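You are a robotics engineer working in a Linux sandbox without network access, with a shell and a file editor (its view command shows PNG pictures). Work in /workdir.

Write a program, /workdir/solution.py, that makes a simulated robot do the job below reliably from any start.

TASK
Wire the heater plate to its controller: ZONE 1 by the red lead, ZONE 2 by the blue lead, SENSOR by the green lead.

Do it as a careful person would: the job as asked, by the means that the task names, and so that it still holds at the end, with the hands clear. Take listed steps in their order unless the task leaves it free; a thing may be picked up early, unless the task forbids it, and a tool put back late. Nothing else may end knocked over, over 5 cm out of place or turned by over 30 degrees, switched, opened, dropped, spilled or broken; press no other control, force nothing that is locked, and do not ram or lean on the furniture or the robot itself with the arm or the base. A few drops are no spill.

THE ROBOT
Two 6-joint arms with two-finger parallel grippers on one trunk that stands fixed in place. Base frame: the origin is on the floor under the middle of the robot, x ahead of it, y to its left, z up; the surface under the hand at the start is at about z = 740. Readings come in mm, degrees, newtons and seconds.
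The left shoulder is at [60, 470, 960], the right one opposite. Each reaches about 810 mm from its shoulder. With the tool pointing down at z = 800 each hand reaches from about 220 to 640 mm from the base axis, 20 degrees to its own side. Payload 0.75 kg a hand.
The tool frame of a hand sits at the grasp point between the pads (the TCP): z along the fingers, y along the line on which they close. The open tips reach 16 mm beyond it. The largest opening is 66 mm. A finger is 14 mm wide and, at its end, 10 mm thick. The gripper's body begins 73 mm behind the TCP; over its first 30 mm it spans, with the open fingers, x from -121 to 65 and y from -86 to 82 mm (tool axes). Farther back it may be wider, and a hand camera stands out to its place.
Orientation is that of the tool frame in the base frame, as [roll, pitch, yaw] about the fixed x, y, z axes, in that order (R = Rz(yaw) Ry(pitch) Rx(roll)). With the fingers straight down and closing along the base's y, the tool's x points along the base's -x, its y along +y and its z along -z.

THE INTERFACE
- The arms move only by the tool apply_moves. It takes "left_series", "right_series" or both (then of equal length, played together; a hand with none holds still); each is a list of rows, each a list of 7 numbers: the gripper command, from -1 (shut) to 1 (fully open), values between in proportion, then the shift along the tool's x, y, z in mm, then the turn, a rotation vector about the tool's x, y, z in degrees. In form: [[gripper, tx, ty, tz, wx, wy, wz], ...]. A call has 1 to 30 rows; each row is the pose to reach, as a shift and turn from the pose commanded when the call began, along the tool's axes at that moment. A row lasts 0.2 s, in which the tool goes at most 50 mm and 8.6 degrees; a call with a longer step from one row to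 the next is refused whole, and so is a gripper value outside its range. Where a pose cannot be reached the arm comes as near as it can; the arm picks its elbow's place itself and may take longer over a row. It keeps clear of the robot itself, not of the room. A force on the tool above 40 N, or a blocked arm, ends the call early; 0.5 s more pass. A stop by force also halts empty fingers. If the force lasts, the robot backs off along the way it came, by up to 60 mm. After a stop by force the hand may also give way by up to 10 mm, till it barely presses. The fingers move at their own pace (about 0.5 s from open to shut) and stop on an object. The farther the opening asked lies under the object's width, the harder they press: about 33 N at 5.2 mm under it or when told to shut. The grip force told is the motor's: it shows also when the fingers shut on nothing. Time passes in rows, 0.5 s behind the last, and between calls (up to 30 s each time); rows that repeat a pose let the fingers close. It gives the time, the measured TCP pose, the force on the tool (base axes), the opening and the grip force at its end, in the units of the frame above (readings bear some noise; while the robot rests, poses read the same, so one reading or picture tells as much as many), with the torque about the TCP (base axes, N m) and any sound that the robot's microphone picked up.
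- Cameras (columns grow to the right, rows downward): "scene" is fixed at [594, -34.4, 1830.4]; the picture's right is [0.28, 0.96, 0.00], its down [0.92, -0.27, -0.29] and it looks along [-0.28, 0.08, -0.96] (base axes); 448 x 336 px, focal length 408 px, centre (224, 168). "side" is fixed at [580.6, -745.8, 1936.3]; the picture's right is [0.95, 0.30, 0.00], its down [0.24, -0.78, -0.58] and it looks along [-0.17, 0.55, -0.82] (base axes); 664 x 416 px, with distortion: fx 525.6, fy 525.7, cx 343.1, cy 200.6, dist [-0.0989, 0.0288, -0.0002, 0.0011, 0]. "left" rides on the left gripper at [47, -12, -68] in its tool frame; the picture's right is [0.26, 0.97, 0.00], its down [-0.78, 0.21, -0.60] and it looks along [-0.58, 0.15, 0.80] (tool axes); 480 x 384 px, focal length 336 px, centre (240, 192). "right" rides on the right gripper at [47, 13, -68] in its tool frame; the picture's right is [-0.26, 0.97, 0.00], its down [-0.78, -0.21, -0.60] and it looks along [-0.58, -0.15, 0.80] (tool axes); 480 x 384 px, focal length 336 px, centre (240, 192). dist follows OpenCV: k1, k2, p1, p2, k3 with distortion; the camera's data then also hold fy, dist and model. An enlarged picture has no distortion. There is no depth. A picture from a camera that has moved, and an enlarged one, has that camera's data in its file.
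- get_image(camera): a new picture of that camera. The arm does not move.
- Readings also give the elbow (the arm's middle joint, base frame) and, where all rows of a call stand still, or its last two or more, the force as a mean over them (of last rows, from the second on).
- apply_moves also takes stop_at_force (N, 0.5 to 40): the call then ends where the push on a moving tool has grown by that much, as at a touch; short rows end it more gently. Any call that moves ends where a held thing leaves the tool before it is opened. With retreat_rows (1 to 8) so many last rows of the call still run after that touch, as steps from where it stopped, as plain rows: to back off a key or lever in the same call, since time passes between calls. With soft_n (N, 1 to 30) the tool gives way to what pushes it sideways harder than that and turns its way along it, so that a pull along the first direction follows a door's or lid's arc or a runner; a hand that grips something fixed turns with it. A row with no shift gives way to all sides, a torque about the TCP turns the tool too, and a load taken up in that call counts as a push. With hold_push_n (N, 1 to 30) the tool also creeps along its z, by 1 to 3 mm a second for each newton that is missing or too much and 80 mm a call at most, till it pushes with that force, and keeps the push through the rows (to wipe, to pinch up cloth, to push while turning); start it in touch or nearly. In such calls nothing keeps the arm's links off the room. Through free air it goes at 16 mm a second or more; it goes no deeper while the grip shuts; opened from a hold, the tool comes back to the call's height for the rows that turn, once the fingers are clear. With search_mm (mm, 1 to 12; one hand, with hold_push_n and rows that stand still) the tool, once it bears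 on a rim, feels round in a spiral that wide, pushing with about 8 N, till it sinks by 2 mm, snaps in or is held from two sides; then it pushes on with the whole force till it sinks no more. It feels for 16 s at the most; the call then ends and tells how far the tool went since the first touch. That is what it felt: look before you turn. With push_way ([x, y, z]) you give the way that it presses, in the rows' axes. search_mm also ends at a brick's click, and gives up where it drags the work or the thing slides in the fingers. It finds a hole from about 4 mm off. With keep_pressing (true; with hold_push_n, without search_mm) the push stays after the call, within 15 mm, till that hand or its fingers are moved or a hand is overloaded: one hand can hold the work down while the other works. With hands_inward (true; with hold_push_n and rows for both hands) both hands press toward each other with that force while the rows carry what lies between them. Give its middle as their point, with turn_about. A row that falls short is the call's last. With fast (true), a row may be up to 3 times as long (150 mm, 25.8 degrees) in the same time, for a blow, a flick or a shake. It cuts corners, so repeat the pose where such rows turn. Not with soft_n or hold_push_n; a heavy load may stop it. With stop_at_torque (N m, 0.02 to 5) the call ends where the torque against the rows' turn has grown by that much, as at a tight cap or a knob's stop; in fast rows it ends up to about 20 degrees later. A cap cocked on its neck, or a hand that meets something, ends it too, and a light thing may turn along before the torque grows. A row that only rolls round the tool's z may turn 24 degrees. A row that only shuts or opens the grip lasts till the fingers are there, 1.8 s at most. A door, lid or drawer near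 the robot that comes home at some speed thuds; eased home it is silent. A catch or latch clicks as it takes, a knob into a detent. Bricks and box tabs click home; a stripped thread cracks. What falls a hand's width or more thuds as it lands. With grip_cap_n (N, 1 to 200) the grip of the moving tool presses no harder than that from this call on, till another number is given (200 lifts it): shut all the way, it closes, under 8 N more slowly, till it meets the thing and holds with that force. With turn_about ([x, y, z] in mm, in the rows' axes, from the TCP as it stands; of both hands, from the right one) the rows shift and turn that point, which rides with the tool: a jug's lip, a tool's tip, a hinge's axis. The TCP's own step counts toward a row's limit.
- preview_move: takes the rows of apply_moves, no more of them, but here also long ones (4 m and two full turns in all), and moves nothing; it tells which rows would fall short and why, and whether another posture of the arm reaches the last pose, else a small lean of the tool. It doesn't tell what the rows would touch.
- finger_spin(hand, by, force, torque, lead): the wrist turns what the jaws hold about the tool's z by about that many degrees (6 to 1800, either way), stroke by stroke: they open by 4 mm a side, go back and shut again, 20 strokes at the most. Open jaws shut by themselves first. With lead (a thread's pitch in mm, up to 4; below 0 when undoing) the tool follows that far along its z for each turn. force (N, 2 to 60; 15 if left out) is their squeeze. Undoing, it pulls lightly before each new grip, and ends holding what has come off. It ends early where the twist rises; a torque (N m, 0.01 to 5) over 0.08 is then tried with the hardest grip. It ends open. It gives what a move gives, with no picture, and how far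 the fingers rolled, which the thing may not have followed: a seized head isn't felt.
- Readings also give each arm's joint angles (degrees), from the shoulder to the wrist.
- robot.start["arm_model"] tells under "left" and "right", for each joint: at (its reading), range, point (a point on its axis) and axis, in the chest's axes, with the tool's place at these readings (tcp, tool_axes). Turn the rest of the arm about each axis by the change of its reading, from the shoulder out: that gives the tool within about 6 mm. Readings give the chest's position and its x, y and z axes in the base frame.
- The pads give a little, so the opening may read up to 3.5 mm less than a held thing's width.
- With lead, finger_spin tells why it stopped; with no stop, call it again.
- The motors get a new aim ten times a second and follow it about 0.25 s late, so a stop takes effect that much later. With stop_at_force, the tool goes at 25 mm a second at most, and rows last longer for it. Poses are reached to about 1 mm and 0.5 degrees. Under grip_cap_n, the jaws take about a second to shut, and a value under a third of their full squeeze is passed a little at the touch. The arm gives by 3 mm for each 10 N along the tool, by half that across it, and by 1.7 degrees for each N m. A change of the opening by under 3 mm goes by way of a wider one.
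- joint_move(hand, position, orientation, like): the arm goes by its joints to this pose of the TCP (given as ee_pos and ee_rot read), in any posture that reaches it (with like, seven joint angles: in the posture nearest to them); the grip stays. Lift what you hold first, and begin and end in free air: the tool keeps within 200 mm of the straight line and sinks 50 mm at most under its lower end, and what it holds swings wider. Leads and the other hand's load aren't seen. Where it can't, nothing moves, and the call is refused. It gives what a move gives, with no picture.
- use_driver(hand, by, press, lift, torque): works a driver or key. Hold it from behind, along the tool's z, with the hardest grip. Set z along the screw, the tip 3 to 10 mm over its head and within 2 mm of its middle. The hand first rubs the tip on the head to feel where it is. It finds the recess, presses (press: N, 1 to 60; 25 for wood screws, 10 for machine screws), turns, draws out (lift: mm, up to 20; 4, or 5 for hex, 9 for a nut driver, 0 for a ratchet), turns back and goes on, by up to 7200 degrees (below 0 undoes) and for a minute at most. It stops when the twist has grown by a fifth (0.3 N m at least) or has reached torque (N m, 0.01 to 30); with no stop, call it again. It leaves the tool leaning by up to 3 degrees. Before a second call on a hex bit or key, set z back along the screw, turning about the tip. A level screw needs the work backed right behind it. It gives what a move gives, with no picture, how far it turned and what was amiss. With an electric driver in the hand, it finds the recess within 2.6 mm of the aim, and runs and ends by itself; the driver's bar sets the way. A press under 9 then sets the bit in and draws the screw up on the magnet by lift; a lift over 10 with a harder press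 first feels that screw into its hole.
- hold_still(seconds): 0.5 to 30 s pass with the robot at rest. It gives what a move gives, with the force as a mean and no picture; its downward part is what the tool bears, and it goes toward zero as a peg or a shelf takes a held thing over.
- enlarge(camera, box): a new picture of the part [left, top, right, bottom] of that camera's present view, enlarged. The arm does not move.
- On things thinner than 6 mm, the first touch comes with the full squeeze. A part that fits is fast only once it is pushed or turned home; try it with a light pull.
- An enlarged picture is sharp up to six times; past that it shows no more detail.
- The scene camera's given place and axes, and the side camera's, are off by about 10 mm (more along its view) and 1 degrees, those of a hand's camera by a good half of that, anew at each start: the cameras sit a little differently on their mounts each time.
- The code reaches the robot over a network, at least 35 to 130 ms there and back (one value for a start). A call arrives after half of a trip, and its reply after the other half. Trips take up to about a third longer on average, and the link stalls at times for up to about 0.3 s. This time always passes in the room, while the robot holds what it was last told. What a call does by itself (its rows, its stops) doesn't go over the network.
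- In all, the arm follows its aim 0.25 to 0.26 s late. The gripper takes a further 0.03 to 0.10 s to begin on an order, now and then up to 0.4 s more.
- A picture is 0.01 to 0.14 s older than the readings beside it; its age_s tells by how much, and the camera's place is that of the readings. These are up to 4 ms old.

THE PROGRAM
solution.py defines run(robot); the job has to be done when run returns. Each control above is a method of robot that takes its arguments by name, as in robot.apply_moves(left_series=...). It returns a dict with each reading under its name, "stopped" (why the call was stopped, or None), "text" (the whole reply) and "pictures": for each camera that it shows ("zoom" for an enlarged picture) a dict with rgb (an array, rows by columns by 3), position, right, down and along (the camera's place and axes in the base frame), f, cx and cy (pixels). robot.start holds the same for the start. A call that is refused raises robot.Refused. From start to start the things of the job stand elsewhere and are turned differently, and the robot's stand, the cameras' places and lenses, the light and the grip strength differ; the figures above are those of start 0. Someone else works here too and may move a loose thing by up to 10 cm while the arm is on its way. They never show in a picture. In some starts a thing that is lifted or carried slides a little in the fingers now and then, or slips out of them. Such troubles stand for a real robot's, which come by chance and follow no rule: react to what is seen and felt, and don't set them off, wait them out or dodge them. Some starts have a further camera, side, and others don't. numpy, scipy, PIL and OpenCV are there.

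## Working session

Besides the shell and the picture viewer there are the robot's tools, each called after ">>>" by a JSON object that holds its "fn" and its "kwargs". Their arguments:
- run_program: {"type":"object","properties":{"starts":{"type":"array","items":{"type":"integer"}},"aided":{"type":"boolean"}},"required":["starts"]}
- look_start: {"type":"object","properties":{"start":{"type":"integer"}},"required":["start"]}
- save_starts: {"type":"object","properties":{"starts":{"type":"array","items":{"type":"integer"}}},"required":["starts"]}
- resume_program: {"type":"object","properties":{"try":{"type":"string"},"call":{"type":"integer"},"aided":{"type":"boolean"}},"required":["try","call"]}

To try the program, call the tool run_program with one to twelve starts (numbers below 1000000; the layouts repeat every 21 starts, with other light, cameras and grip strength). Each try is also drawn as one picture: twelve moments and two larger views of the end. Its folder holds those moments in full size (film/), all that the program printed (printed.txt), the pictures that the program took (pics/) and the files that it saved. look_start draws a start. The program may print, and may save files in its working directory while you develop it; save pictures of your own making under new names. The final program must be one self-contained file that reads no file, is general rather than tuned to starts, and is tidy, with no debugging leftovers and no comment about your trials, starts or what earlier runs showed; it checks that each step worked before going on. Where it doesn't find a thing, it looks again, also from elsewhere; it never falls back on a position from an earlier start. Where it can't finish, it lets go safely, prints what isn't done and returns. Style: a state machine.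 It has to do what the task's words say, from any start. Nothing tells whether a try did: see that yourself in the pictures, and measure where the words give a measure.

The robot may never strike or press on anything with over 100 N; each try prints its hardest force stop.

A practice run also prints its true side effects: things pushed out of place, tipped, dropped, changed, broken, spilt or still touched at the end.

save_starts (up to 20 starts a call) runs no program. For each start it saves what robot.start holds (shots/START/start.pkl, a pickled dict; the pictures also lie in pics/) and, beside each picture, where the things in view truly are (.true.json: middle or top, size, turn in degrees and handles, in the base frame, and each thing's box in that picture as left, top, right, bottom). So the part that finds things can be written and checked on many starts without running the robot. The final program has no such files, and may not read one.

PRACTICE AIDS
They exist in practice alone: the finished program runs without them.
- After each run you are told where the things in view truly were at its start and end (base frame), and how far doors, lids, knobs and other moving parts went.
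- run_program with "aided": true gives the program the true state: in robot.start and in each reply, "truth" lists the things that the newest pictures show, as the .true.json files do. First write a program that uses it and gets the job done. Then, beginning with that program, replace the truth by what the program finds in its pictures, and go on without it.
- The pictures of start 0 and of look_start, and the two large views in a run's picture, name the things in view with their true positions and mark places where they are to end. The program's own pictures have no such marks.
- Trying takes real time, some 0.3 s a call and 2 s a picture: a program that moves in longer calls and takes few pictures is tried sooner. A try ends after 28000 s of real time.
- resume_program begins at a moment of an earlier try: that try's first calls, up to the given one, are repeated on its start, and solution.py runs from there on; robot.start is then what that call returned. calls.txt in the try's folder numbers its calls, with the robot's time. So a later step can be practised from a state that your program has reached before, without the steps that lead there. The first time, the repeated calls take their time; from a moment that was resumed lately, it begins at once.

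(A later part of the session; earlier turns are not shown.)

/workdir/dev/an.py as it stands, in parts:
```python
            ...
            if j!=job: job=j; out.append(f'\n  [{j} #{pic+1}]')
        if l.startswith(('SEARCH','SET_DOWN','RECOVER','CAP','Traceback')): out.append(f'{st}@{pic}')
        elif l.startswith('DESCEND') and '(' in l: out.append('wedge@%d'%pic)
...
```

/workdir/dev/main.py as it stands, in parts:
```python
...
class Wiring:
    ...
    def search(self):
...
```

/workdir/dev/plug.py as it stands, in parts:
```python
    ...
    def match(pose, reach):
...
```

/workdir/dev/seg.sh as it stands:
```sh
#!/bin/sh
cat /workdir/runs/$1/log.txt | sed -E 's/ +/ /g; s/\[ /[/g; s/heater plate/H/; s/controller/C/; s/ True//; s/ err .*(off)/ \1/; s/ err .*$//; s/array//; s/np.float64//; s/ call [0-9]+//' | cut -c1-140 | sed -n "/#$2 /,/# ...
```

```bash
cd /workdir/dev; for s in 22 3 17 15; do echo == $s; grep -E "^  #[0-7] face" ../runs/021_start$s/log.txt | sed -E 's/ +/ /g; s/\[ /[/g'; grep "face" ../runs/021_start$s/log.txt | tail -3 | sed -E 's/ +/ /g; s/\[ /[/g'; done; cat > be.py <<'E'
"""belief error of plug estimates: be.py 021"""
import sys,glob,re,numpy as np
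for f in sorted(glob.glob(f'/workdir/runs/{sys.argv[1]}*/log.txt')):
    E=[];st=''
    for l in open(f):
        if re.match('[A-Z_]+ ',l): st=l.split()[0]
        m=re.search(r'plug True \[(.*?)\] y(\S+) t(\S+) .*T\[(.*?)\] y(\S+) t',l)
        if m and st=='HOVER': E.append(np.r_[np.array(m[1].split(),float)-np.array(m[4].split(),float),float(m[2])-float(m[5]),float(m[3])])
    E=np.array(E); print(f.split('/')[-2],len(E),'rms',np.sqrt((E**2).mean(0)).round(1),'mean',E.mean(0).round(1),'max',np.abs(E).max(0).round(1))
E
python3 be.py 021; python3 be.py 020; sed -i "s/('SEARCH','SET_DOWN','RECOVER','CAP','Traceback')/('SEARCH','SET_DOWN','RECOVER','CAP','Traceback','FIND_LEAD','DRAW')/" an.py; python3 an.py 021
```

```text
== 22
 #0 face True 196/203 [562.5 119.5 784.5] -7.1 err [0.5 1.3 0.9] [1.2 0.1 -0.8] [-0.4 -0.4 -0.5 4.8 -1.7 2.5]
 #1 face True 269/279 [594.1 -200.2 784.5] -12.0 err [-0.5 0.4 1.6] [0.3 -0.2 -0.2] [0.2 -0.1 -0.1 -1.9 0.5 -0.6]
 #2 face True 288/288 [592.5 -205.2 784.5] -13.7 err [-2.1 -1.3 2.2] [0.6 0.5 0. ] [0.3 -0.1 0. -2.7 1.1 1.3]
 #3 face True 276/281 [592.6 -205.3 784.5] -13.6 err [-2.5 -2.6 2.6] [0.4 0.7 -0. ] [0.3 -0.1 0. -2.7 1.1 1.3]
 #4 face True 223/235 [561.4 120.6 784.5] -5.8 err [-2. -0.2 -0.7] [1.1 0.2 0.4] [0. 0. -0.1 -2.6 1.4 1.5]
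 #5 face True 196/225 [561.2 121.5 784.5] -5.3 err [0.6 1.5 1.6] [0.5 -0.1 -1. ] [-0.1 -0.3 -0.4 3.9 -1.4 5. ]
 #6 face True 195/224 [561.7 120.7 784.5] -5.2 err [1.4 5.6 1.8] [-0.3 -0. -1.1] [-0.2 -0.3 -0.5 4.1 -1.7 4.9]
 #7 face True 273/284 [595. -208.3 784.5] -14.2 err [1.3 7. 0.2] [-0.1 -0.1 -1.3] [-0.2 -0.2 -0.5 4.1 -1.6 5.1]
 #158 face True 151/152 [595.1 -209.9 784.5] -14.3 err [0.1 0.1 1.1] [0.6 0.6 0.2] [-0. 0.1 0. -2.8 1.3 1.6]
 #159 face True 126/127 [595. -210.1 784.5] -14.3 err [1.2 0. 3.1] [0.5 0.4 0.2] [-0. 0.2 0. -2.9 1.4 1.6]
 #160 face True 86/92 [562.6 120.9 784.5] -5.0 err [-1.6 2.2 0.8] [-0.1 0.3 -1. ] [-0.2 0.1 -0.7 4. -2.1 5.1]
== 3
 #0 face True 219/222 [538.4 280.6 784.5] 19.1 err [-1. -0.2 2.9] [-0.3 -0.6 0.1] [0.1 -0.3 -0.3 -2.9 0.8 -0.4]
 #1 face True 249/263 [547.8 -51.9 784.5] 16.1 err [0.8 -0.1 1.6] [-0.3 0.9 0.2] [-0.2 -0. 0.1 3. 0.4 0.6]
 #2 face True 288/288 [545.9 -53.1 784.5] 15.8 err [-0.4 0.2 4.5] [-0.2 0.6 -0. ] [-0.2 -0.1 -0.1 4. 1.2 0.1]
 #3 face True 276/288 [545.4 -53.1 784.5] 15.6 err [0.7 -1.1 6.5] [-0.4 0.4 0.2] [-0.2 -0.1 -0.1 4.2 1.2 -0. ]
 #4 face True 179/189 [531.7 263.7 784.5] 15.7 err [8.8 1.8 3.6] [-1.3 0.2 0.3] [-0.8 0. -0.3 3.9 1.4 0.1]
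 #5 face True 210/234 [537.8 260.1 784.5] 14.8 err [-5.8 1.7 2.4] [-0.5 -0.2 -0.1] [1.1 -0.2 0.2 -4.5 -1.7 -1.5]
 #6 face True 200/232 [538.3 259.9 784.5] 14.6 err [-7.4 4.5 3.3] [-0.7 0. -0. ] [1. -0.2 0.1 -4.6 -1.7 -1.6]
 #7 face True 276/277 [557.2 -58.2 784.5] 14.8 err [-8.1 3. 3. ] [-0.3 0.3 0.3] [1.2 -0.1 0.2 -4.7 -1.9 -1.5]
 #162 face True 62/64 [540.1 256.9 784.5] 14.0 err [-6.2 1.6 0.8] [-0.7 0.1 0.6] [1.1 0. -0.2 -4.9 -2.1 -1.7]
 #163 face True 95/101 [540. 257. 784.5] 14.0 err [-6.3 2.4 2. ] [-0.6 0.1 0.5] [1.1 0.1 -0.2 -4.9 -2. -1.7]
 #164 face True 128/128 [559. -60.7 784.5] 14.1 err [7.1 1.3 2. ] [0.1 1.2 0.9] [-1.3 0. -0.4 4.2 1.4 -0.1]
== 17
 #0 face True 207/210 [543.6 200.1 784.5] -3.1 err [-0.1 -0.3 0.8] [-0.3 0.1 0.2] [0.1 0. 0.1 -0.9 0.5 -0.6]
 #1 face True 248/251 [505.5 -89.7 784.5] -1.8 err [-1.2 -0.6 1.9] [-0.1 -0.8 0.2] [0.1 -0.5 -0.5 -3. -0.3 0.8]
 #2 face True 288/288 [509. -91. 784.5] -2.7 err [-0. -4.1 0.9] [0.4 0.2 0.7] [0.1 -0.3 -0.2 -4.8 -0.9 2.9]
 #3 face True 284/285 [509.8 -90. 784.5] -2.4 err [-0.4 -6.3 0.8] [0.4 0.4 0.6] [0.1 -0.3 -0.3 -4.9 -1. 2.8]
 #4 face True 228/233 [548.3 192.5 784.5] -3.6 err [-5.9 -1.4 -1.3] [0.2 0.3 0.2] [1.7 -0.1 -0.3 -5.1 -1.3 2.8]
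 #5 face True 224/236 [546.5 193.9 784.5] -3.2 err [2.5 -4.1 4.1] [-0.7 -0.1 0.4] [0.3 0.1 -0.3 -0.4 0.6 -0.9]
 #6 face True 206/230 [546.8 193.7 784.5] -3.3 err [2.9 -2.9 3.1] [-0.7 0. 0.3] [0.3 0.1 -0.4 -0.4 0.5 -0.9]
 #7 face True 234/236 [497.3 -73.4 784.5] -0.3 err [3.3 -1.5 2.1] [-0.4 0.2 0.3] [0.2 0.1 -0.3 -0.3 0.5 -0.8]
 #187 face True 145/148 [497.7 -73.8 784.5] -0.4 err [-3.9 -2.2 0. ] [0.1 0.5 0.1] [1.8 0.2 -0.4 -5.5 -1.3 2.9]
 #188 face True 118/122 [498. -73.8 784.5] -0.3 err [-3.9 -1.1 1.3] [0.1 0.5 0.2] [1.8 0.2 -0.4 -5.6 -1.3 2.9]
 #189 face True 90/91 [547.2 194.8 784.5] -3.1 err [2.8 -3.7 0.6] [-0.5 0.3 0.7] [0.2 0.1 -0.3 -0.3 0.4 -0.9]
== 15
 #0 face True 169/175 [562.4 194.5 784.5] -16.7 err [0.2 -0.2 1.4] [-0.1 0.4 0.1] [0. -0. 0. -0.1 0.5 -0.3]
 #3 face True 263/268 [596.8 -86.7 784.5] -3.8 err [-0.8 0.8 2.5] [0.7 -0.4 -0.5] [0.4 -0.2 0. -3.8 1.1 -1.5]
 #4 face True 288/288 [596.6 -89.9 784.5] -5.0 err [-1.6 -0.6 2.6] [0.9 0.2 -0.2] [0.5 -0.1 0.1 -4.4 1.3 -0.2]
 #5 face True 277/288 [597. -89.9 784.5] -4.7 err [-2.3 -2. 2.1] [0.7 0.6 -0.5] [0.5 -0.1 0.2 -4.6 1.3 -0.2]
 #6 face True 186/194 [561.9 190. 784.5] -17.1 err [-3.1 -0.2 -1.6] [0.8 0.4 -0.8] [0.8 -0. 0.2 -4.6 1.2 -0.3]
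 #7 face True 193/225 [561.3 190.6 784.5] -17.1 err [0.5 -2.1 3.8] [-0.1 0.4 0. ] [0.3 -0. -0. 0.1 0.6 -0.4]
 #152 face True 124/127 [595.6 -84.4 784.4] -4.1 err [-1.3 2.8 0.6] [1.1 0.6 -0.7] [0.8 0.2 0. -4.7 0.9 -0.3]
 #153 face True 128/128 [595.5 -84.6 784.4] -4.2 err [-1.5 2.6 2.1] [1.1 0.5 -0.8] [0.8 0.2 0.1 -4.8 0.9 -0.2]
 #154 face True 94/98 [561.9 192.6 784.5] -17.0 err [0.6 -1.4 2.3] [-0.3 0.3 -0.1] [0.2 0.1 -0.2 0. 0.9 -0.3]
021_start15 7 rms [2.4 6.7 6.1 2.2 2.3] mean [-1.5 -4.4 -5.7  0.5  0.5] max [ 4.5 12.3 10.1  5.7  5.6]
021_start17 10 rms [6.4 3.7 5.  1.  2. ] mean [ 6.1 -1.8 -4.6  0.4 -0.1] max [9.8 7.5 8.3 2.9 5.9]
021_start22 7 rms [10.5  6.2  5.2  1.3  0.7] mean [ 8.3 -3.4 -1.7 -1.1 -0.1] max [16.  10.9  9.   2.1  1.2]
021_start3 8 rms [ 6.8 13.9  3.8  0.9  1.1] mean [ 5.8 13.3 -3.   0.7 -0.2] max [12.9 18.9  5.8  1.6  1.8]
020_start22 14 rms [16.9  4.6  7.7  5.1  2.8] mean [11.  -0.8  3.1 -4.4  2.3] max [28.8  9.9 13.7  6.1  5.4]
020_start26 13 rms [ 10.3   9.5   5.6 102.2   3.1] mean [ -5.4   5.5  -4.3 -19.6  -0.5] max [ 18.9  17.9  11.9 360.    9. ]
020_start3 15 rms [10.1 23.6  9.2  5.2  2. ] mean [-0.7 18.9  3.2  4.1 -0.9] max [17.1 38.4 17.4  8.6  5.3]
020_start8 7 rms [ 8.7 12.8  4.4  2.9  0.8] mean [ 8.   8.1 -3.9  2.   0.3] max [13.6 18.8  6.4  5.5  1.8]
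021_start15 
  [blue C ASIDE #14] h(L 22 0 0 0) SET_DOWN@19 FIND_LEAD@23 DRAW@23 
  [red C #34] h(L 28 0 0 0) push snap FIND_LEAD@43 F40:pinch RECOVER@43 F40:recover RECOVER@43 F40:recover RECOVER@43 F40:recover RECOVER@43 
  [red H #52] h(R 34 0 0 0) push snap FIND_LEAD@67 DRAW@67 
  [blue H #78] h(R 34 0 0 0) push snap FIND_LEAD@88 DRAW@88 
  [blue C #99] h(L 22 0 0 0) push snap FIND_LEAD@112 DRAW@112 
  [green C #123] h(L 22 0 12 0) push snap FIND_LEAD@132 DRAW@132 
  [green H #143] h(R 28 0 0 0) push snap
021_start17 
  [blue C ASIDE #12] h(L 22 0 0 0) SET_DOWN@17 FIND_LEAD@21 DRAW@21 
  [red C #32] h(L 22 0 12 0) push snap FIND_LEAD@42 DRAW@42 
  [red H #53] h(R 34 0 0 0) push snap 
  [green H ASIDE #68] h(L 28 16 0 0) SET_DOWN@73 FIND_LEAD@77 DRAW@77 
  [blue H #88] h(R 16 0 0 0) push snap FIND_LEAD@98 DRAW@98 
  [blue C #109] h(L 16 0 0 0) F40:grip W34.0 push snap FIND_LEAD@124 DRAW@124 FIND_LEAD@134 DRAW@134 
  [green C #145] h(L 28 0 0 0) THUD SLIP:carry RECOVER@150 h(L 28 0 0 0) held?grip@160 RECOVER@160 SLIP:recover RECOVER@160 h(L 28 0 0 0) push snap 
  [green H #175] h(R 22 0 0 0) push snap
021_start22 FIND_LEAD@11 RECOVER@11 
  [red C #22] h(L 16 0 -12 180) plug?hover@23 h(L 10 0 -12 180) plug?descend@26 h(L 16 0 -12 180) plug?hover@28 FIND_LEAD@29 DRAW@29 FIND_LEAD@39 DRAW@39 h(L 28 0 0 0) push snap 
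  [red H #60] h(R 28 0 0 0) push snap FIND_LEAD@73 DRAW@73 
  [blue C #84] h(L 28 0 0 0) push snap FIND_LEAD@94 DRAW@94 
  [blue H #105] h(R 22 0 0 0) push snap FIND_LEAD@118 RECOVER@118 
  [green C #129] h(L 22 0 12 0) push snap FIND_LEAD@139 
  [green H #149] h(R 16 0 -12 0) push snap
021_start3 
  [blue C ASIDE #16] h(L 34 0 0 0) SET_DOWN@21 FIND_LEAD@25 DRAW@25 FIND_LEAD@35 DRAW@35 
  [red H #46] h(R 28 0 0 0) push snap 
  [red C #56] h(L 22 0 0 0) push snap FIND_LEAD@69 DRAW@69 
  [blue H #80] h(R 34 0 0 0) push snap FIND_LEAD@92 DRAW@92 
  [blue C #103] h(L 22 0 0 0) push snap FIND_LEAD@116 DRAW@116 
  [green H #127] h(R 28 0 0 0) push snap FIND_LEAD@137 
  [green C #147] h(L 10 0 12 0) SET_DOWN@152 h(L 22 0 0 0) push snap
```

```bash
cd /workdir/dev; ls; cat build.sh; wc -l *.py | tail -40; ls /workdir
```

```text
an.py
arm.py
arm0.py
bak1
bak2
bak3
be.py
build.sh
dbg.py
e40.py
e41.py
ed.py
ex1.py
ex2.py
ex3.py
ex4.py
ex5.py
ex6.py
ex7.py
ex8.py
exlib.py
face.py
fing.py
fing2.py
force.py
geo.py
gs.py
hand.py
jo.pkl
jo_data.py
jo_fit.py
jo_pool.py
jo_sim.py
kin.py
lay.pkl
lay.py
lg.sh
lr.py
m_left_0.png
m_right_0.png
m_scene_0.png
m_scene_12.png
main.py
mont.py
pics.py
pl.pkl
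pl.py
pl2.py
plan.py
plug.py
pool.pkl
pu.py
pu.txt
rc.pkl
rc.py
rect.py
seg.sh
show.py
t1.py
t10.py
t11.py
t12.py
t13.py
t14.py
t15.py
t16.py
t17.py
t18.py
t19.py
t2.py
t20.py
t21.py
t22.py
t23.py
t24.py
t25.py
t3.py
t30.py
t31.py
t32.py
t4.py
t5.py
t6.py
t7.py
t8.py
t9.py
tl.py
v.png
v4.png
world.py
cd /workdir/dev; cat geo.py hand.py plug.py face.py kin.py arm.py world.py plan.py main.py "$@" > ../solution.py; python3 -c "import ast;ast.parse(open('../solution.py').read())"
     8 pics.py
    16 pl.py
    10 pl2.py
   195 plan.py
   164 plug.py
    16 pu.py
    32 rc.py
    44 rect.py
    16 show.py
    16 t1.py
     9 t10.py
    14 t11.py
    21 t12.py
    17 t13.py
    27 t14.py
     8 t15.py
    23 t16.py
    13 t17.py
    10 t18.py
    16 t19.py
    50 t2.py
    20 t20.py
    26 t21.py
    16 t22.py
    36 t23.py
    14 t24.py
     6 t25.py
     7 t3.py
    13 t30.py
    22 t31.py
    12 t32.py
    21 t4.py
    18 t5.py
    18 t6.py
    10 t7.py
    13 t8.py
    12 t9.py
    22 tl.py
   184 world.py
  3385 total
dev
pics
runs
shots
solution.py
start0
```

```bash
cd /workdir/dev; cat main.py
```

```text
# Places from which a hand looks at its side of the table: x, y, z and tilt.
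LOOKOUTS = ((320, 360, 1090, -20), (280, 120, 1090, -20), (400, 250, 1050, -10), (330, 500, 1050, -20),
            (260, 220, 1050, -30), (480, 380, 1030, -10), (330, 80, 1020, -10))
# Postures in which a hand looks at the near (0) or the far (1) face: swing, lean, angle ahead and distance.
POSTURES = ((0, 0, -10, 45, 330), (0, -40, -10, 45, 330), (1, -40, 45, 16, 270))
HELD_WIDTH = (15.0, 20.0)
PINCHED_WIDTH = (0.8, 9.0)
HOME_GAP = 3.0
MOST_ATTEMPTS = 12
MOST_MOVES_ASIDE = 3
MOST_HAULS = 5
MOST_STOPS = 50


class Job:
    """One end of one lead on its way to its socket, or only out of the way."""

    def __init__(self, colour, device, plug=None, in_socket=False, aside=False):
        self.colour, self.device, self.plug, self.in_socket, self.aside = colour, device, plug, in_socket, aside
        self.arm = self.grasp = self.spot = self.held = self.seen_by = self.crossing = None
        self.roll = self.plans = self.pushes = self.bumps = 0
        self.failed = []

    @property
    def socket(self):
        return self.device.socket(self.colour)

    def tool_at(self, depth, above=0):
        """The tool's pose with the pin that deep in the socket."""
        return self.socket @ rolled(self.roll) @ Pose(p=(depth - PIN_LENGTH, 0, above)) @ self.held.inv()

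    def offset(self):
        """Where the held plug's pin tip is, seen from the socket."""
        return (self.socket.inv() @ self.arm.tool @ self.held)((PIN_LENGTH, 0, 0))

    @property
    def slip(self):
        """The plug's pose in the fingers, seen from the planned one."""
        return self.grasp.hold @ self.held

    def well_held(self):
        return -6 < self.slip.p[0] < 7 and self.slip.p[2] > -5 and angle_between(self.slip, Pose()) < 12


Haul = collections.namedtuple("Haul", "colour arm grasp piece goal")


class Wiring:
    """The state machine: each state is a method that returns the next one."""

    def __init__(self, robot):
        self.link = Link(robot)
        self.arms = [Arm(self.link, "left"), Arm(self.link, "right")]
        self.devices = [Device("controller", FaceModel(False, -42, 84), (150, 200, 130)),
                        Device("heater plate", FaceModel(True, -44.2, 36), (220, 230, 84))]
        self.belief = Belief(self.arms, self.devices)
        self.leads = Leads(self.devices)
        self.attempts, self.moves_aside, self.searches, self.hauls = (collections.Counter() for _ in range(4))
        self.job = self.haul = self.working = None

    def run(self):
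        state, stops = self.calibrate, 0
        while state:
            try:
                state = state()
            except (Stopped, self.link.robot.Refused):
                stops += 1
                state = self.recover if stops < MOST_STOPS else None
        for device, colour in itertools.product(self.devices, LEADS):
            if colour not in device.seated:
                print(f"Not done: the {colour} lead isn't in {LEADS[colour]} of the {device.name}.")

    # Moving and looking

    def travel(self, arm, goal, **options):
        if self.working not in (None, arm):
            self.park(self.working)
        self.working = arm
        arm.move(*route(arm, self.devices, goal), **options)

    def park(self, arm):
        arm.move(*route(arm, self.devices, Pose(POINTING_DOWN, (300, 380 * arm.side, 1000))), pace=45)
        self.working = None

    def let_go(self, arm):
        arm.set_opening(max(PICK_OPENING - 4, arm.opening + 12 * (arm.grip < -0.9)))
        above = arm.tool.moved(20 * UP)
        arm.move(above, above.moved(30 * UP) @ Pose(p=(10, 0, -20)), pace=15)

    def look_from(self, arm, tool):
        self.travel(arm, tool, pace=45)
        arm.set_opening(FULL_OPENING)
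        return arm.look()

    def look_down(self, arm, x, y, z, tilt):
        return self.look_from(arm, Pose(leaning(tilt), (x, y * arm.side, z)))

    def face_viewpoint(self, arm, device, swing, aim):
        return device.pose and viewpoint(arm, self.devices, device.pose(aim), device.pose.yaw + swing, 35, 18, 230)

    def arms_for(self, device):
        return sorted(self.arms, key=lambda arm: arm.side * (50 - device.pose.p[1]))

    def lying_plugs(self, view, colour, way=(0, 0, 0)):
        def lies_free(plug):
            place = view.on_level(view.project(plug(MIDDLE)), LYING_Z)
            ray = unit(place - view.pose.p)
            seated = [np.linalg.norm(np.cross(ray, socket(MIDDLE) - place)) < 70 for socket in self.leads.seated(colour)]
            return (not any(seated) and -20 - 0.12 * view.depth(place) < plug.p[2] - LYING_Z < 45
                    and 150 < place[0] < 800 and min(d.gap([place]) for d in self.devices) > -15)

        return [unrolled(plug, UP) for plug in find_plugs(view, colour, way) if lies_free(plug)]

    def note_plugs(self, view):
        """Remembers the plugs that lie in the view, and returns them by colour."""
        seen = collections.defaultdict(list)
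        for colour in LEADS:
            for plug in self.lying_plugs(view, colour):
                seen[colour].append(level(view.on_level(view.project(plug.p), LYING_Z), plug.yaw))
                self.leads.remember(colour, seen[colour][-1])
        return seen

    def see_plug(self, view, within):
        """Measures the job's plug anew; False if it isn't within that distance of where it was."""
        job, plugs = self.job, []
        if job.in_socket or within < 30:
            plug = track_plug(view, job.colour, job.plug, variances(5, 5, 5, 3, 3, 5))
            plugs = [unrolled(plug, UP)] if plug else []
        if not plugs and not job.in_socket:
            plugs = self.lying_plugs(view, job.colour, job.plug.R[:, 0])
        near = [plug for plug in plugs if distance(plug, job.plug) < within]
        if near:
            job.plug = min(near, key=lambda plug: distance(plug, job.plug))
        return bool(near)

    def see_held(self, view):
        """Measures how the plug sits in the fingers; False if it isn't there."""
        job, tool = self.job, self.job.arm.tool
        if not HELD_WIDTH[0] < job.arm.opening < HELD_WIDTH[1]:
            return False
        bare = copy.copy(view)
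        bare.hidden = np.zeros_like(view.hidden)
        plug = track_plug(bare, job.colour, tool @ job.held, variances(4, 4, 4, 4, 4, 4))
        if plug:
            held = tool.inv() @ plug
            job.held = unrolled(held, np.cross(held.R[:, 0], (0, 1, 0)) * np.sign(held.R[1, 1]))
        return bool(plug)

    def see_face(self, arm, device, view):
        if self.belief.observe(arm, device, view):
            return True
        seen = find_face(view, device.model)
        if seen is None or read_labels(view, device.model, seen, list(LEADS.values())) is None:
            return False
        self.belief.place(device, seen)
        return self.belief.observe(arm, device, view, seen)

    def see_socket(self, view, device, colour):
        """Notes whether the plug is home; returns its pose if it only hangs in the socket."""
        socket = device.socket(colour)
        plug = track_plug(view, colour, socket, variances(5, 2, 2, 3, 3, 3))
        device.seated.discard(colour)
        if plug is None or np.linalg.norm(socket.inv()(plug.p)[1:]) > 8:
            return None
        if socket.inv()(plug.p)[0] < -HOME_GAP:
            return unrolled(plug, UP)
        device.seated.add(colour)
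        return None

    def read_face(self, arm, device):
        for swing, lookout in zip(itertools.cycle((0, 20, -20)), LOOKOUTS):
            tool = self.face_viewpoint(arm, device, swing, (0, 0, 12))
            view = self.look_from(arm, tool) if tool else self.look_down(arm, *lookout[:2], 1020, 10)
            seen = find_face(view, device.model)
            if seen is None:
                device.pose = None
                continue
            self.belief.place(device, seen)
            places = read_labels(view, device.model, seen, list(LEADS.values()))
            if tool and places is not None and self.belief.observe(arm, device, view, seen):
                device.sockets = dict(zip(LEADS, places))
                return True
        return False

    def begin(self, colour, device, plug, in_socket=False):
        self.attempts[colour, device] += 1
        self.job = Job(colour, device, plug, in_socket)
        return self.plan

    def begin_aside(self, colour, plug):
        self.moves_aside[colour] += 1
        ends = [d for d in self.devices if colour not in d.seated]
        self.job = Job(colour, min(ends, key=lambda d: distance(d.pose, plug.moved((0, 4 * plug.yaw, 0)))), plug, aside=True)
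        return self.plan

    # States

    def calibrate(self):
        """Finds each camera's place on its hand, and roughly the face that lies before it."""
        for arm, device in zip(self.arms, self.devices):
            arm.calibrate()
            seen = find_face(arm.view_of(arm.open_pictures[0]), device.model)
            if seen:
                self.belief.place(device, seen)
        for arm in self.arms:
            self.park(arm)
        return self.read_faces

    def read_faces(self):
        """Reads the labels of each face from near by."""
        for arms, device in zip((self.arms, self.arms[::-1]), self.devices):
            if not device.sockets and not any(self.read_face(arm, device) for arm in arms):
                print(f"The {device.name} wasn't found.")
                return self.finish
        return self.measure_joints

    def measure_joints(self):
        """Looks at the faces in unlike postures, which shows the offsets in the joints' readings."""
        for arm, devices in zip(self.arms[::-1], (self.devices[::-1], self.devices)):
            for which, swing, *how in POSTURES:
                device = devices[which]
                tool = viewpoint(arm, self.devices, device.pose((0, 0, 12)), device.pose.yaw + swing * arm.side, *how)
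                view = tool and self.look_from(arm, tool)
                seen = view and find_face(view, device.model)
                if seen and distance(seen, device.pose) < 90:
                    self.belief.observe(arm, device, view, seen)
        return self.survey

    def survey(self):
        """Looks over the table for the loose plugs."""
        self.job = None
        for lookouts in (LOOKOUTS[1::-1], LOOKOUTS[2:4]):
            for arm in sorted(self.arms, key=lambda arm: arm is not self.working):
                for lookout in lookouts:
                    view = self.look_down(arm, *lookout)
                    arm.open_pictures.append(view.picture)
                    self.note_plugs(view)
                if not self.attempts:
                    arm.calibrate()
            if self.leads.all_known():
                break
        return self.choose

    def choose(self):
        """Takes the leads in their order; of each, first the end that leaves the other one slack."""
        self.job = None
        for colour in LEADS:
            ends = [d for d in self.devices if colour not in d.seated and self.attempts[colour, d] < MOST_ATTEMPTS]
            if not ends:
                continue
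            for other, plug in self.leads.under_bow(colour):
                if self.moves_aside[other] < MOST_MOVES_ASIDE:
                    return self.begin_aside(other, plug)
            plugs = sorted(self.leads.loose[colour], key=lambda plug: -plug.p[1])
            if not plugs:
                self.job = Job(colour, ends[0])
                return self.search
            if len(ends) == 2 and len(plugs) > 1:
                left, right = sorted(ends, key=lambda d: -d.pose.p[1])
                ways = ((left, plugs[0], plugs[-1]), (right, plugs[-1], plugs[0]))
                device, plug, _ = min(ways, key=lambda way: distance(way[0].socket(colour), way[2]))
            else:
                device, plug = min(itertools.product(ends, plugs), key=lambda way: distance(way[0].socket(colour), way[1]))
            return self.begin(colour, device, plug)
        return self.inspect

    def search(self):
        job = self.job
        for arm in self.arms_for(job.device):
            for lookout in LOOKOUTS:
                if self.note_plugs(self.look_down(arm, *lookout))[job.colour]:
                    return self.choose
        self.searches[job.colour] += 1
        return self.inspect if self.searches[job.colour] % 2 else self.find_lead

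    def plan(self):
        """Picks arm and grasp, and a spot on the table if the plug doesn't go straight to its socket."""
        job = self.job
        job.plans += 1
        options = plug_in_options(self.arms, self.devices, job.socket)
        spots = functools.cache(lambda: self.leads.spots(job.colour, job.plug))
        for room in np.add(PICK_ROOMS, 15 * job.bumps):
            choice = (not job.aside and plan_direct(options, self.devices, job.plug, job.failed, room)
                      or plan_relay(self.arms, options, self.devices, job.plug, job.failed, room, spots))
            if choice:
                break
        if not choice or job.plans > 7:
            self.leads.forget(job.colour, job.plug)
            return self.choose if job.aside else self.find_lead
        job.arm, job.grasp, job.spot = (*choice, None)[:3]
        return self.hover if job.in_socket or job.seen_by is job.arm else self.locate

    def locate(self):
        """Looks at the plug from above, and if need be from either side of that."""
        job = self.job
        heading = (job.grasp.at(job.plug) @ Pose(POINTING_DOWN)).yaw
        for beside, swing in ((0, 0), (70, 30), (-70, -30)):
            tool = viewpoint(job.arm, self.devices, job.plug(MIDDLE + (0, beside, 0)), heading + swing, 0, 25, 280)
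            seen = self.note_plugs(self.look_from(job.arm, tool))[job.colour] if tool else []
            seen = [plug for plug in seen if distance(plug, job.plug) < 220]
            if seen:
                job.plug, job.seen_by = min(seen, key=lambda plug: distance(plug, job.plug)), job.arm
                return self.plan
        self.leads.forget(job.colour, job.plug)
        return self.choose

    def hover(self):
        """Looks at the plug along the fingers. Another lead that lies on it is first moved aside."""
        job, arm, planned = self.job, self.job.arm, self.job.plug
        arm.set_opening(HOVER_OPENING)
        self.travel(arm, job.grasp.at(planned) @ HOVER)
        view = arm.look()
        if angle_between(arm.tool, job.grasp.at(planned)) > 20 or not self.see_plug(view, 150):
            job.failed += [(arm, job.grasp)] * (job.plans > 3)
            job.seen_by = None
            return self.plan
        if distance(planned, job.plug) > 30 or angle_between(planned, job.plug) > 15:
            return self.plan
        job.crossing = crossing_lead(view, job.plug, job.colour)
        if job.crossing and not (job.aside or job.in_socket):
            other = job.crossing[0]
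            plugs = sorted(self.leads.loose[other], key=lambda plug: distance(plug, job.plug))
            if plugs and distance(plugs[0], job.plug) < 300 and self.moves_aside[other] < MOST_MOVES_ASIDE:
                return self.begin_aside(other, plugs[0])
        return self.descend

    def descend(self):
        """Goes down by steps. Past a crossing lead the fingers go shut, so that it can't get between them."""
        job, arm = self.job, self.job.arm
        stages = [(0, -25, 12, PICK_OPENING), (0, 0, 13, PICK_OPENING)]
        if job.crossing:
            beside = -10 * job.crossing[1]
            stages[:1] = [(beside, -25, 14, 0), (beside, 0, 23, 0), (0, 0, 23, 0)]
        for beside, back, rise, opening in stages:
            arm.set_opening(opening)
            tool = job.grasp.at(job.plug) @ Pose(p=(0, 0, back))
            arm.move(tool.moved(beside * job.plug.R[:, 1] + rise * UP), pace=15)
            if not self.see_plug(arm.look(), 25) and opening:
                job.seen_by = None
                self.let_go(arm)
                return self.plan
        for rise, high in ((8, 3), (12, 3), (12, 5)):
            goal = job.grasp.at(job.plug)
            arm.move(goal.moved(rise * UP), goal, pace=4)
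            self.see_plug(arm.look(), 10)
            miss = job.plug.R.T @ (arm.tool.p - job.grasp.at(job.plug).p)
            if np.all(np.abs(miss) < (3.5, 4.5, high)):
                return self.grip
        job.failed.append((arm, job.grasp))
        self.let_go(arm)
        return self.plan

    def grip(self):
        """Shuts the fingers, a little higher if their tips catch on the table, and lifts the plug."""
        job, arm = self.job, self.job.arm
        self.leads.remember(job.colour, job.plug)
        try:
            arm.set_opening(0)
        except Stopped:
            arm.set_opening(PICK_OPENING)
            arm.move(arm.tool.moved(8 * UP), job.grasp.at(job.plug).moved(2.5 * UP), pace=4)
            arm.set_opening(0)
        job.held = job.grasp.settled(arm.tool.inv() @ job.plug)
        if not HELD_WIDTH[0] < arm.opening < HELD_WIDTH[1]:
            if arm.opening < HELD_WIDTH[0] or job.in_socket:
                return self.recover
            self.let_go(arm)
            return self.find_lead
        arm.move(arm.tool.moved(-35 * job.socket.R[:, 0] if job.in_socket else 45 * UP), pace=12)
        job.in_socket = False
        if not self.see_held(arm.look()):
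            return self.recover
        self.leads.forget(job.colour, job.plug)
        return self.carry if job.well_held() and not job.spot else self.set_down

    def set_down(self):
        """Lays the plug on the table, to take it anew."""
        job, arm = self.job, self.job.arm
        spot = job.spot or spot_for(arm, self.devices, job.held, self.leads.spots(job.colour, arm.tool @ job.held))
        goal = spot @ job.held.inv()
        goal = goal.moved(max(TABLE_Z - goal(np.array(FINGER_TIP))[:, 2].min(), 0) * UP)
        self.travel(arm, goal.moved(40 * UP), pace=20)
        arm.move(goal.moved(2 * UP), pace=6)
        self.let_go(arm)
        self.leads.remember(job.colour, spot)
        if job.aside:
            return self.survey
        return self.begin(job.colour, job.device, spot) if self.attempts[job.colour, job.device] < MOST_ATTEMPTS else self.choose

    def carry(self):
        job, arm = self.job, self.job.arm
        job.roll = best_roll(arm, self.devices, job.held.inv(), job.socket)[1]
        self.travel(arm, job.tool_at(-36, np.interp(job.grasp.tilt, (25, 45), (85, 55))), pace=20)
        view = arm.look()
        if not self.see_held(view):
            return self.recover
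        self.see_face(arm, job.device, view)
        return self.align

    def align(self):
        job, arm = self.job, self.job.arm
        for depth in (-20, -5, -5, -5, -5)[min(job.pushes, 1):]:
            if not job.well_held():
                return self.set_down
            arm.move(job.tool_at(depth), pace=15, way=job.socket.R[:, 0])
            view = arm.look()
            if not self.see_held(view):
                return self.recover
            seen = self.belief.observe(arm, job.device, view)
            if depth > -10 and seen and np.linalg.norm(job.offset()[1:]) < 1.0:
                break
        return self.push

    def push(self):
        """Steers the pin along the socket's axis, with more and more force once it is in, till it snaps home."""
        job, arm = self.job, self.job.arm
        job.pushes += 1
        self.link.heard = ""
        wanted, steer = 3, np.zeros(2)
        with contextlib.suppress(Stopped):
            for step in itertools.count():
                depth = min(wanted, max(job.offset()[0], 0) + 3.5)
                goal = job.tool_at(depth).moved(job.socket.R[:, 1:] @ steer)
                arm.press(goal, 1.3 * (wanted - depth) * job.socket.R[:, 0])
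                on_rim = job.offset()[0] < 2
                if "snap" in self.link.heard or wanted > 30 or (on_rim and step > 4):
                    break
                steer = np.clip(steer - 0.7 * job.offset()[1:], -6, 6)
                wanted = 6 if on_rim else wanted + 3
        arm.relax()
        depth = job.offset()[0]
        if "snap" in self.link.heard or (job.pushes > 2 and depth > PIN_LENGTH - 1 and job.slip.p[0] > -3.5):
            return self.release
        arm.move(arm.tool.moved(-(depth + 14) * job.socket.R[:, 0]), pace=5)
        if not self.see_held(arm.look()):
            return self.recover
        fingers_in_the_way = depth > 7 and job.slip.p[0] < -3.5
        return self.set_down if fingers_in_the_way or job.pushes >= 4 else self.align

    def release(self):
        self.let_go(self.job.arm)
        return self.verify

    def verify(self):
        job = self.job
        job.pushes = 0
        view = job.arm.look()
        self.belief.observe(job.arm, job.device, view)
        hanging = self.see_socket(view, job.device, job.colour)
        if hanging and self.attempts[job.colour, job.device] < MOST_ATTEMPTS:
            return self.begin(job.colour, job.device, hanging, in_socket=True)
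        wired = len(self.leads.seated(job.colour)) == len(self.devices)
        return self.survey if wired and any(self.leads.loose.values()) else self.choose

    def find_lead(self):
        """Where no hand gets at a plug, or it isn't seen, plans to draw it into the open by its lead."""
        job, self.job = self.job, None
        self.hauls[job.colour] += 1
        if self.hauls[job.colour] > MOST_HAULS:
            self.attempts[job.colour, job.device] = MOST_ATTEMPTS
            return self.choose
        pieces = [piece for arm in self.arms for lookout in LOOKOUTS[:2]
                  for piece in find_lead_pieces(self.look_down(arm, *lookout), job.colour)]
        plug = pieces and (job.plug or self.leads.hidden_end(job.colour, pieces))
        pieces = [piece for piece in pieces if unit(plug.inv()(piece.p))[0] < -0.6]
        choice = plan_haul(self.arms, self.devices, pieces, functools.partial(self.leads.hauls, job.colour, plug))
        if not choice:
            return self.choose
        self.haul = Haul(job.colour, *choice)
        return self.pinch

    def pinch(self):
        colour, arm, grasp, piece, _ = self.haul
        arm.set_opening(HOVER_OPENING)
        self.travel(arm, grasp.at(piece) @ HOVER)
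        for back in (45, 0):
            seen = [other for other in find_lead_pieces(arm.look(), colour)
                    if distance(other, piece) < 80 and angle_between(other, piece) < 40]
            if not seen:
                return self.survey
            piece = min(seen, key=lambda other: distance(other, piece))
            arm.set_opening(PICK_OPENING)
            arm.move(grasp.at(piece).moved(14 * UP) @ Pose(p=(0, 0, -back)), pace=15)
        arm.pinch()
        arm.move(arm.tool.moved(30 * UP), pace=10)
        return self.draw if PINCHED_WIDTH[0] < arm.opening < PINCHED_WIDTH[1] else self.recover

    def draw(self):
        _, arm, grasp, piece, goal = self.haul
        self.travel(arm, goal.moved(arm.tool.p - grasp.at(piece).p - 15 * UP), pace=15)
        self.let_go(arm)
        return self.survey

    def recover(self):
        """Lets go after a stop or a lost plug, and takes the work up from what is seen then."""
        job = self.job
        if self.working:
            self.working.relax()
            self.let_go(self.working)
        if not all(device.sockets for device in self.devices):
            return self.read_faces
        if job and (job.pushes or job.in_socket):
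            return self.verify
        if job and job.grasp and not job.held:
            job.failed.append((job.arm, job.grasp))
            job.bumps, job.seen_by = job.bumps + 1, None
            return self.plan
        return self.survey

    def inspect(self):
        """Looks at all sockets once more, and takes up again what isn't home."""
        for device in sorted(self.devices, key=lambda d: self.arms_for(d)[0] is not self.working):
            arm = self.arms_for(device)[0]
            hanging = {}
            for swing in (0, 20, -20):
                tool = self.face_viewpoint(arm, device, swing, (-12, 0, 0))
                view = tool and self.look_from(arm, tool)
                if view and self.see_face(arm, device, view):
                    hanging = {c: self.see_socket(view, device, c) for c in LEADS if not hanging or c not in device.seated}
                    if len(device.seated) == len(LEADS):
                        break
            for colour, plug in hanging.items():
                if plug and self.attempts[colour, device] < MOST_ATTEMPTS:
                    return self.begin(colour, device, plug, in_socket=True)
        undone = [end for end in itertools.product(LEADS, self.devices) if end[0] not in end[1].seated]
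        return self.choose if any(self.attempts[end] < MOST_ATTEMPTS for end in undone) else self.finish

    def finish(self):
        if self.working:
            self.park(self.working)
        return None


def run(robot):
    Wiring(robot).run()
```

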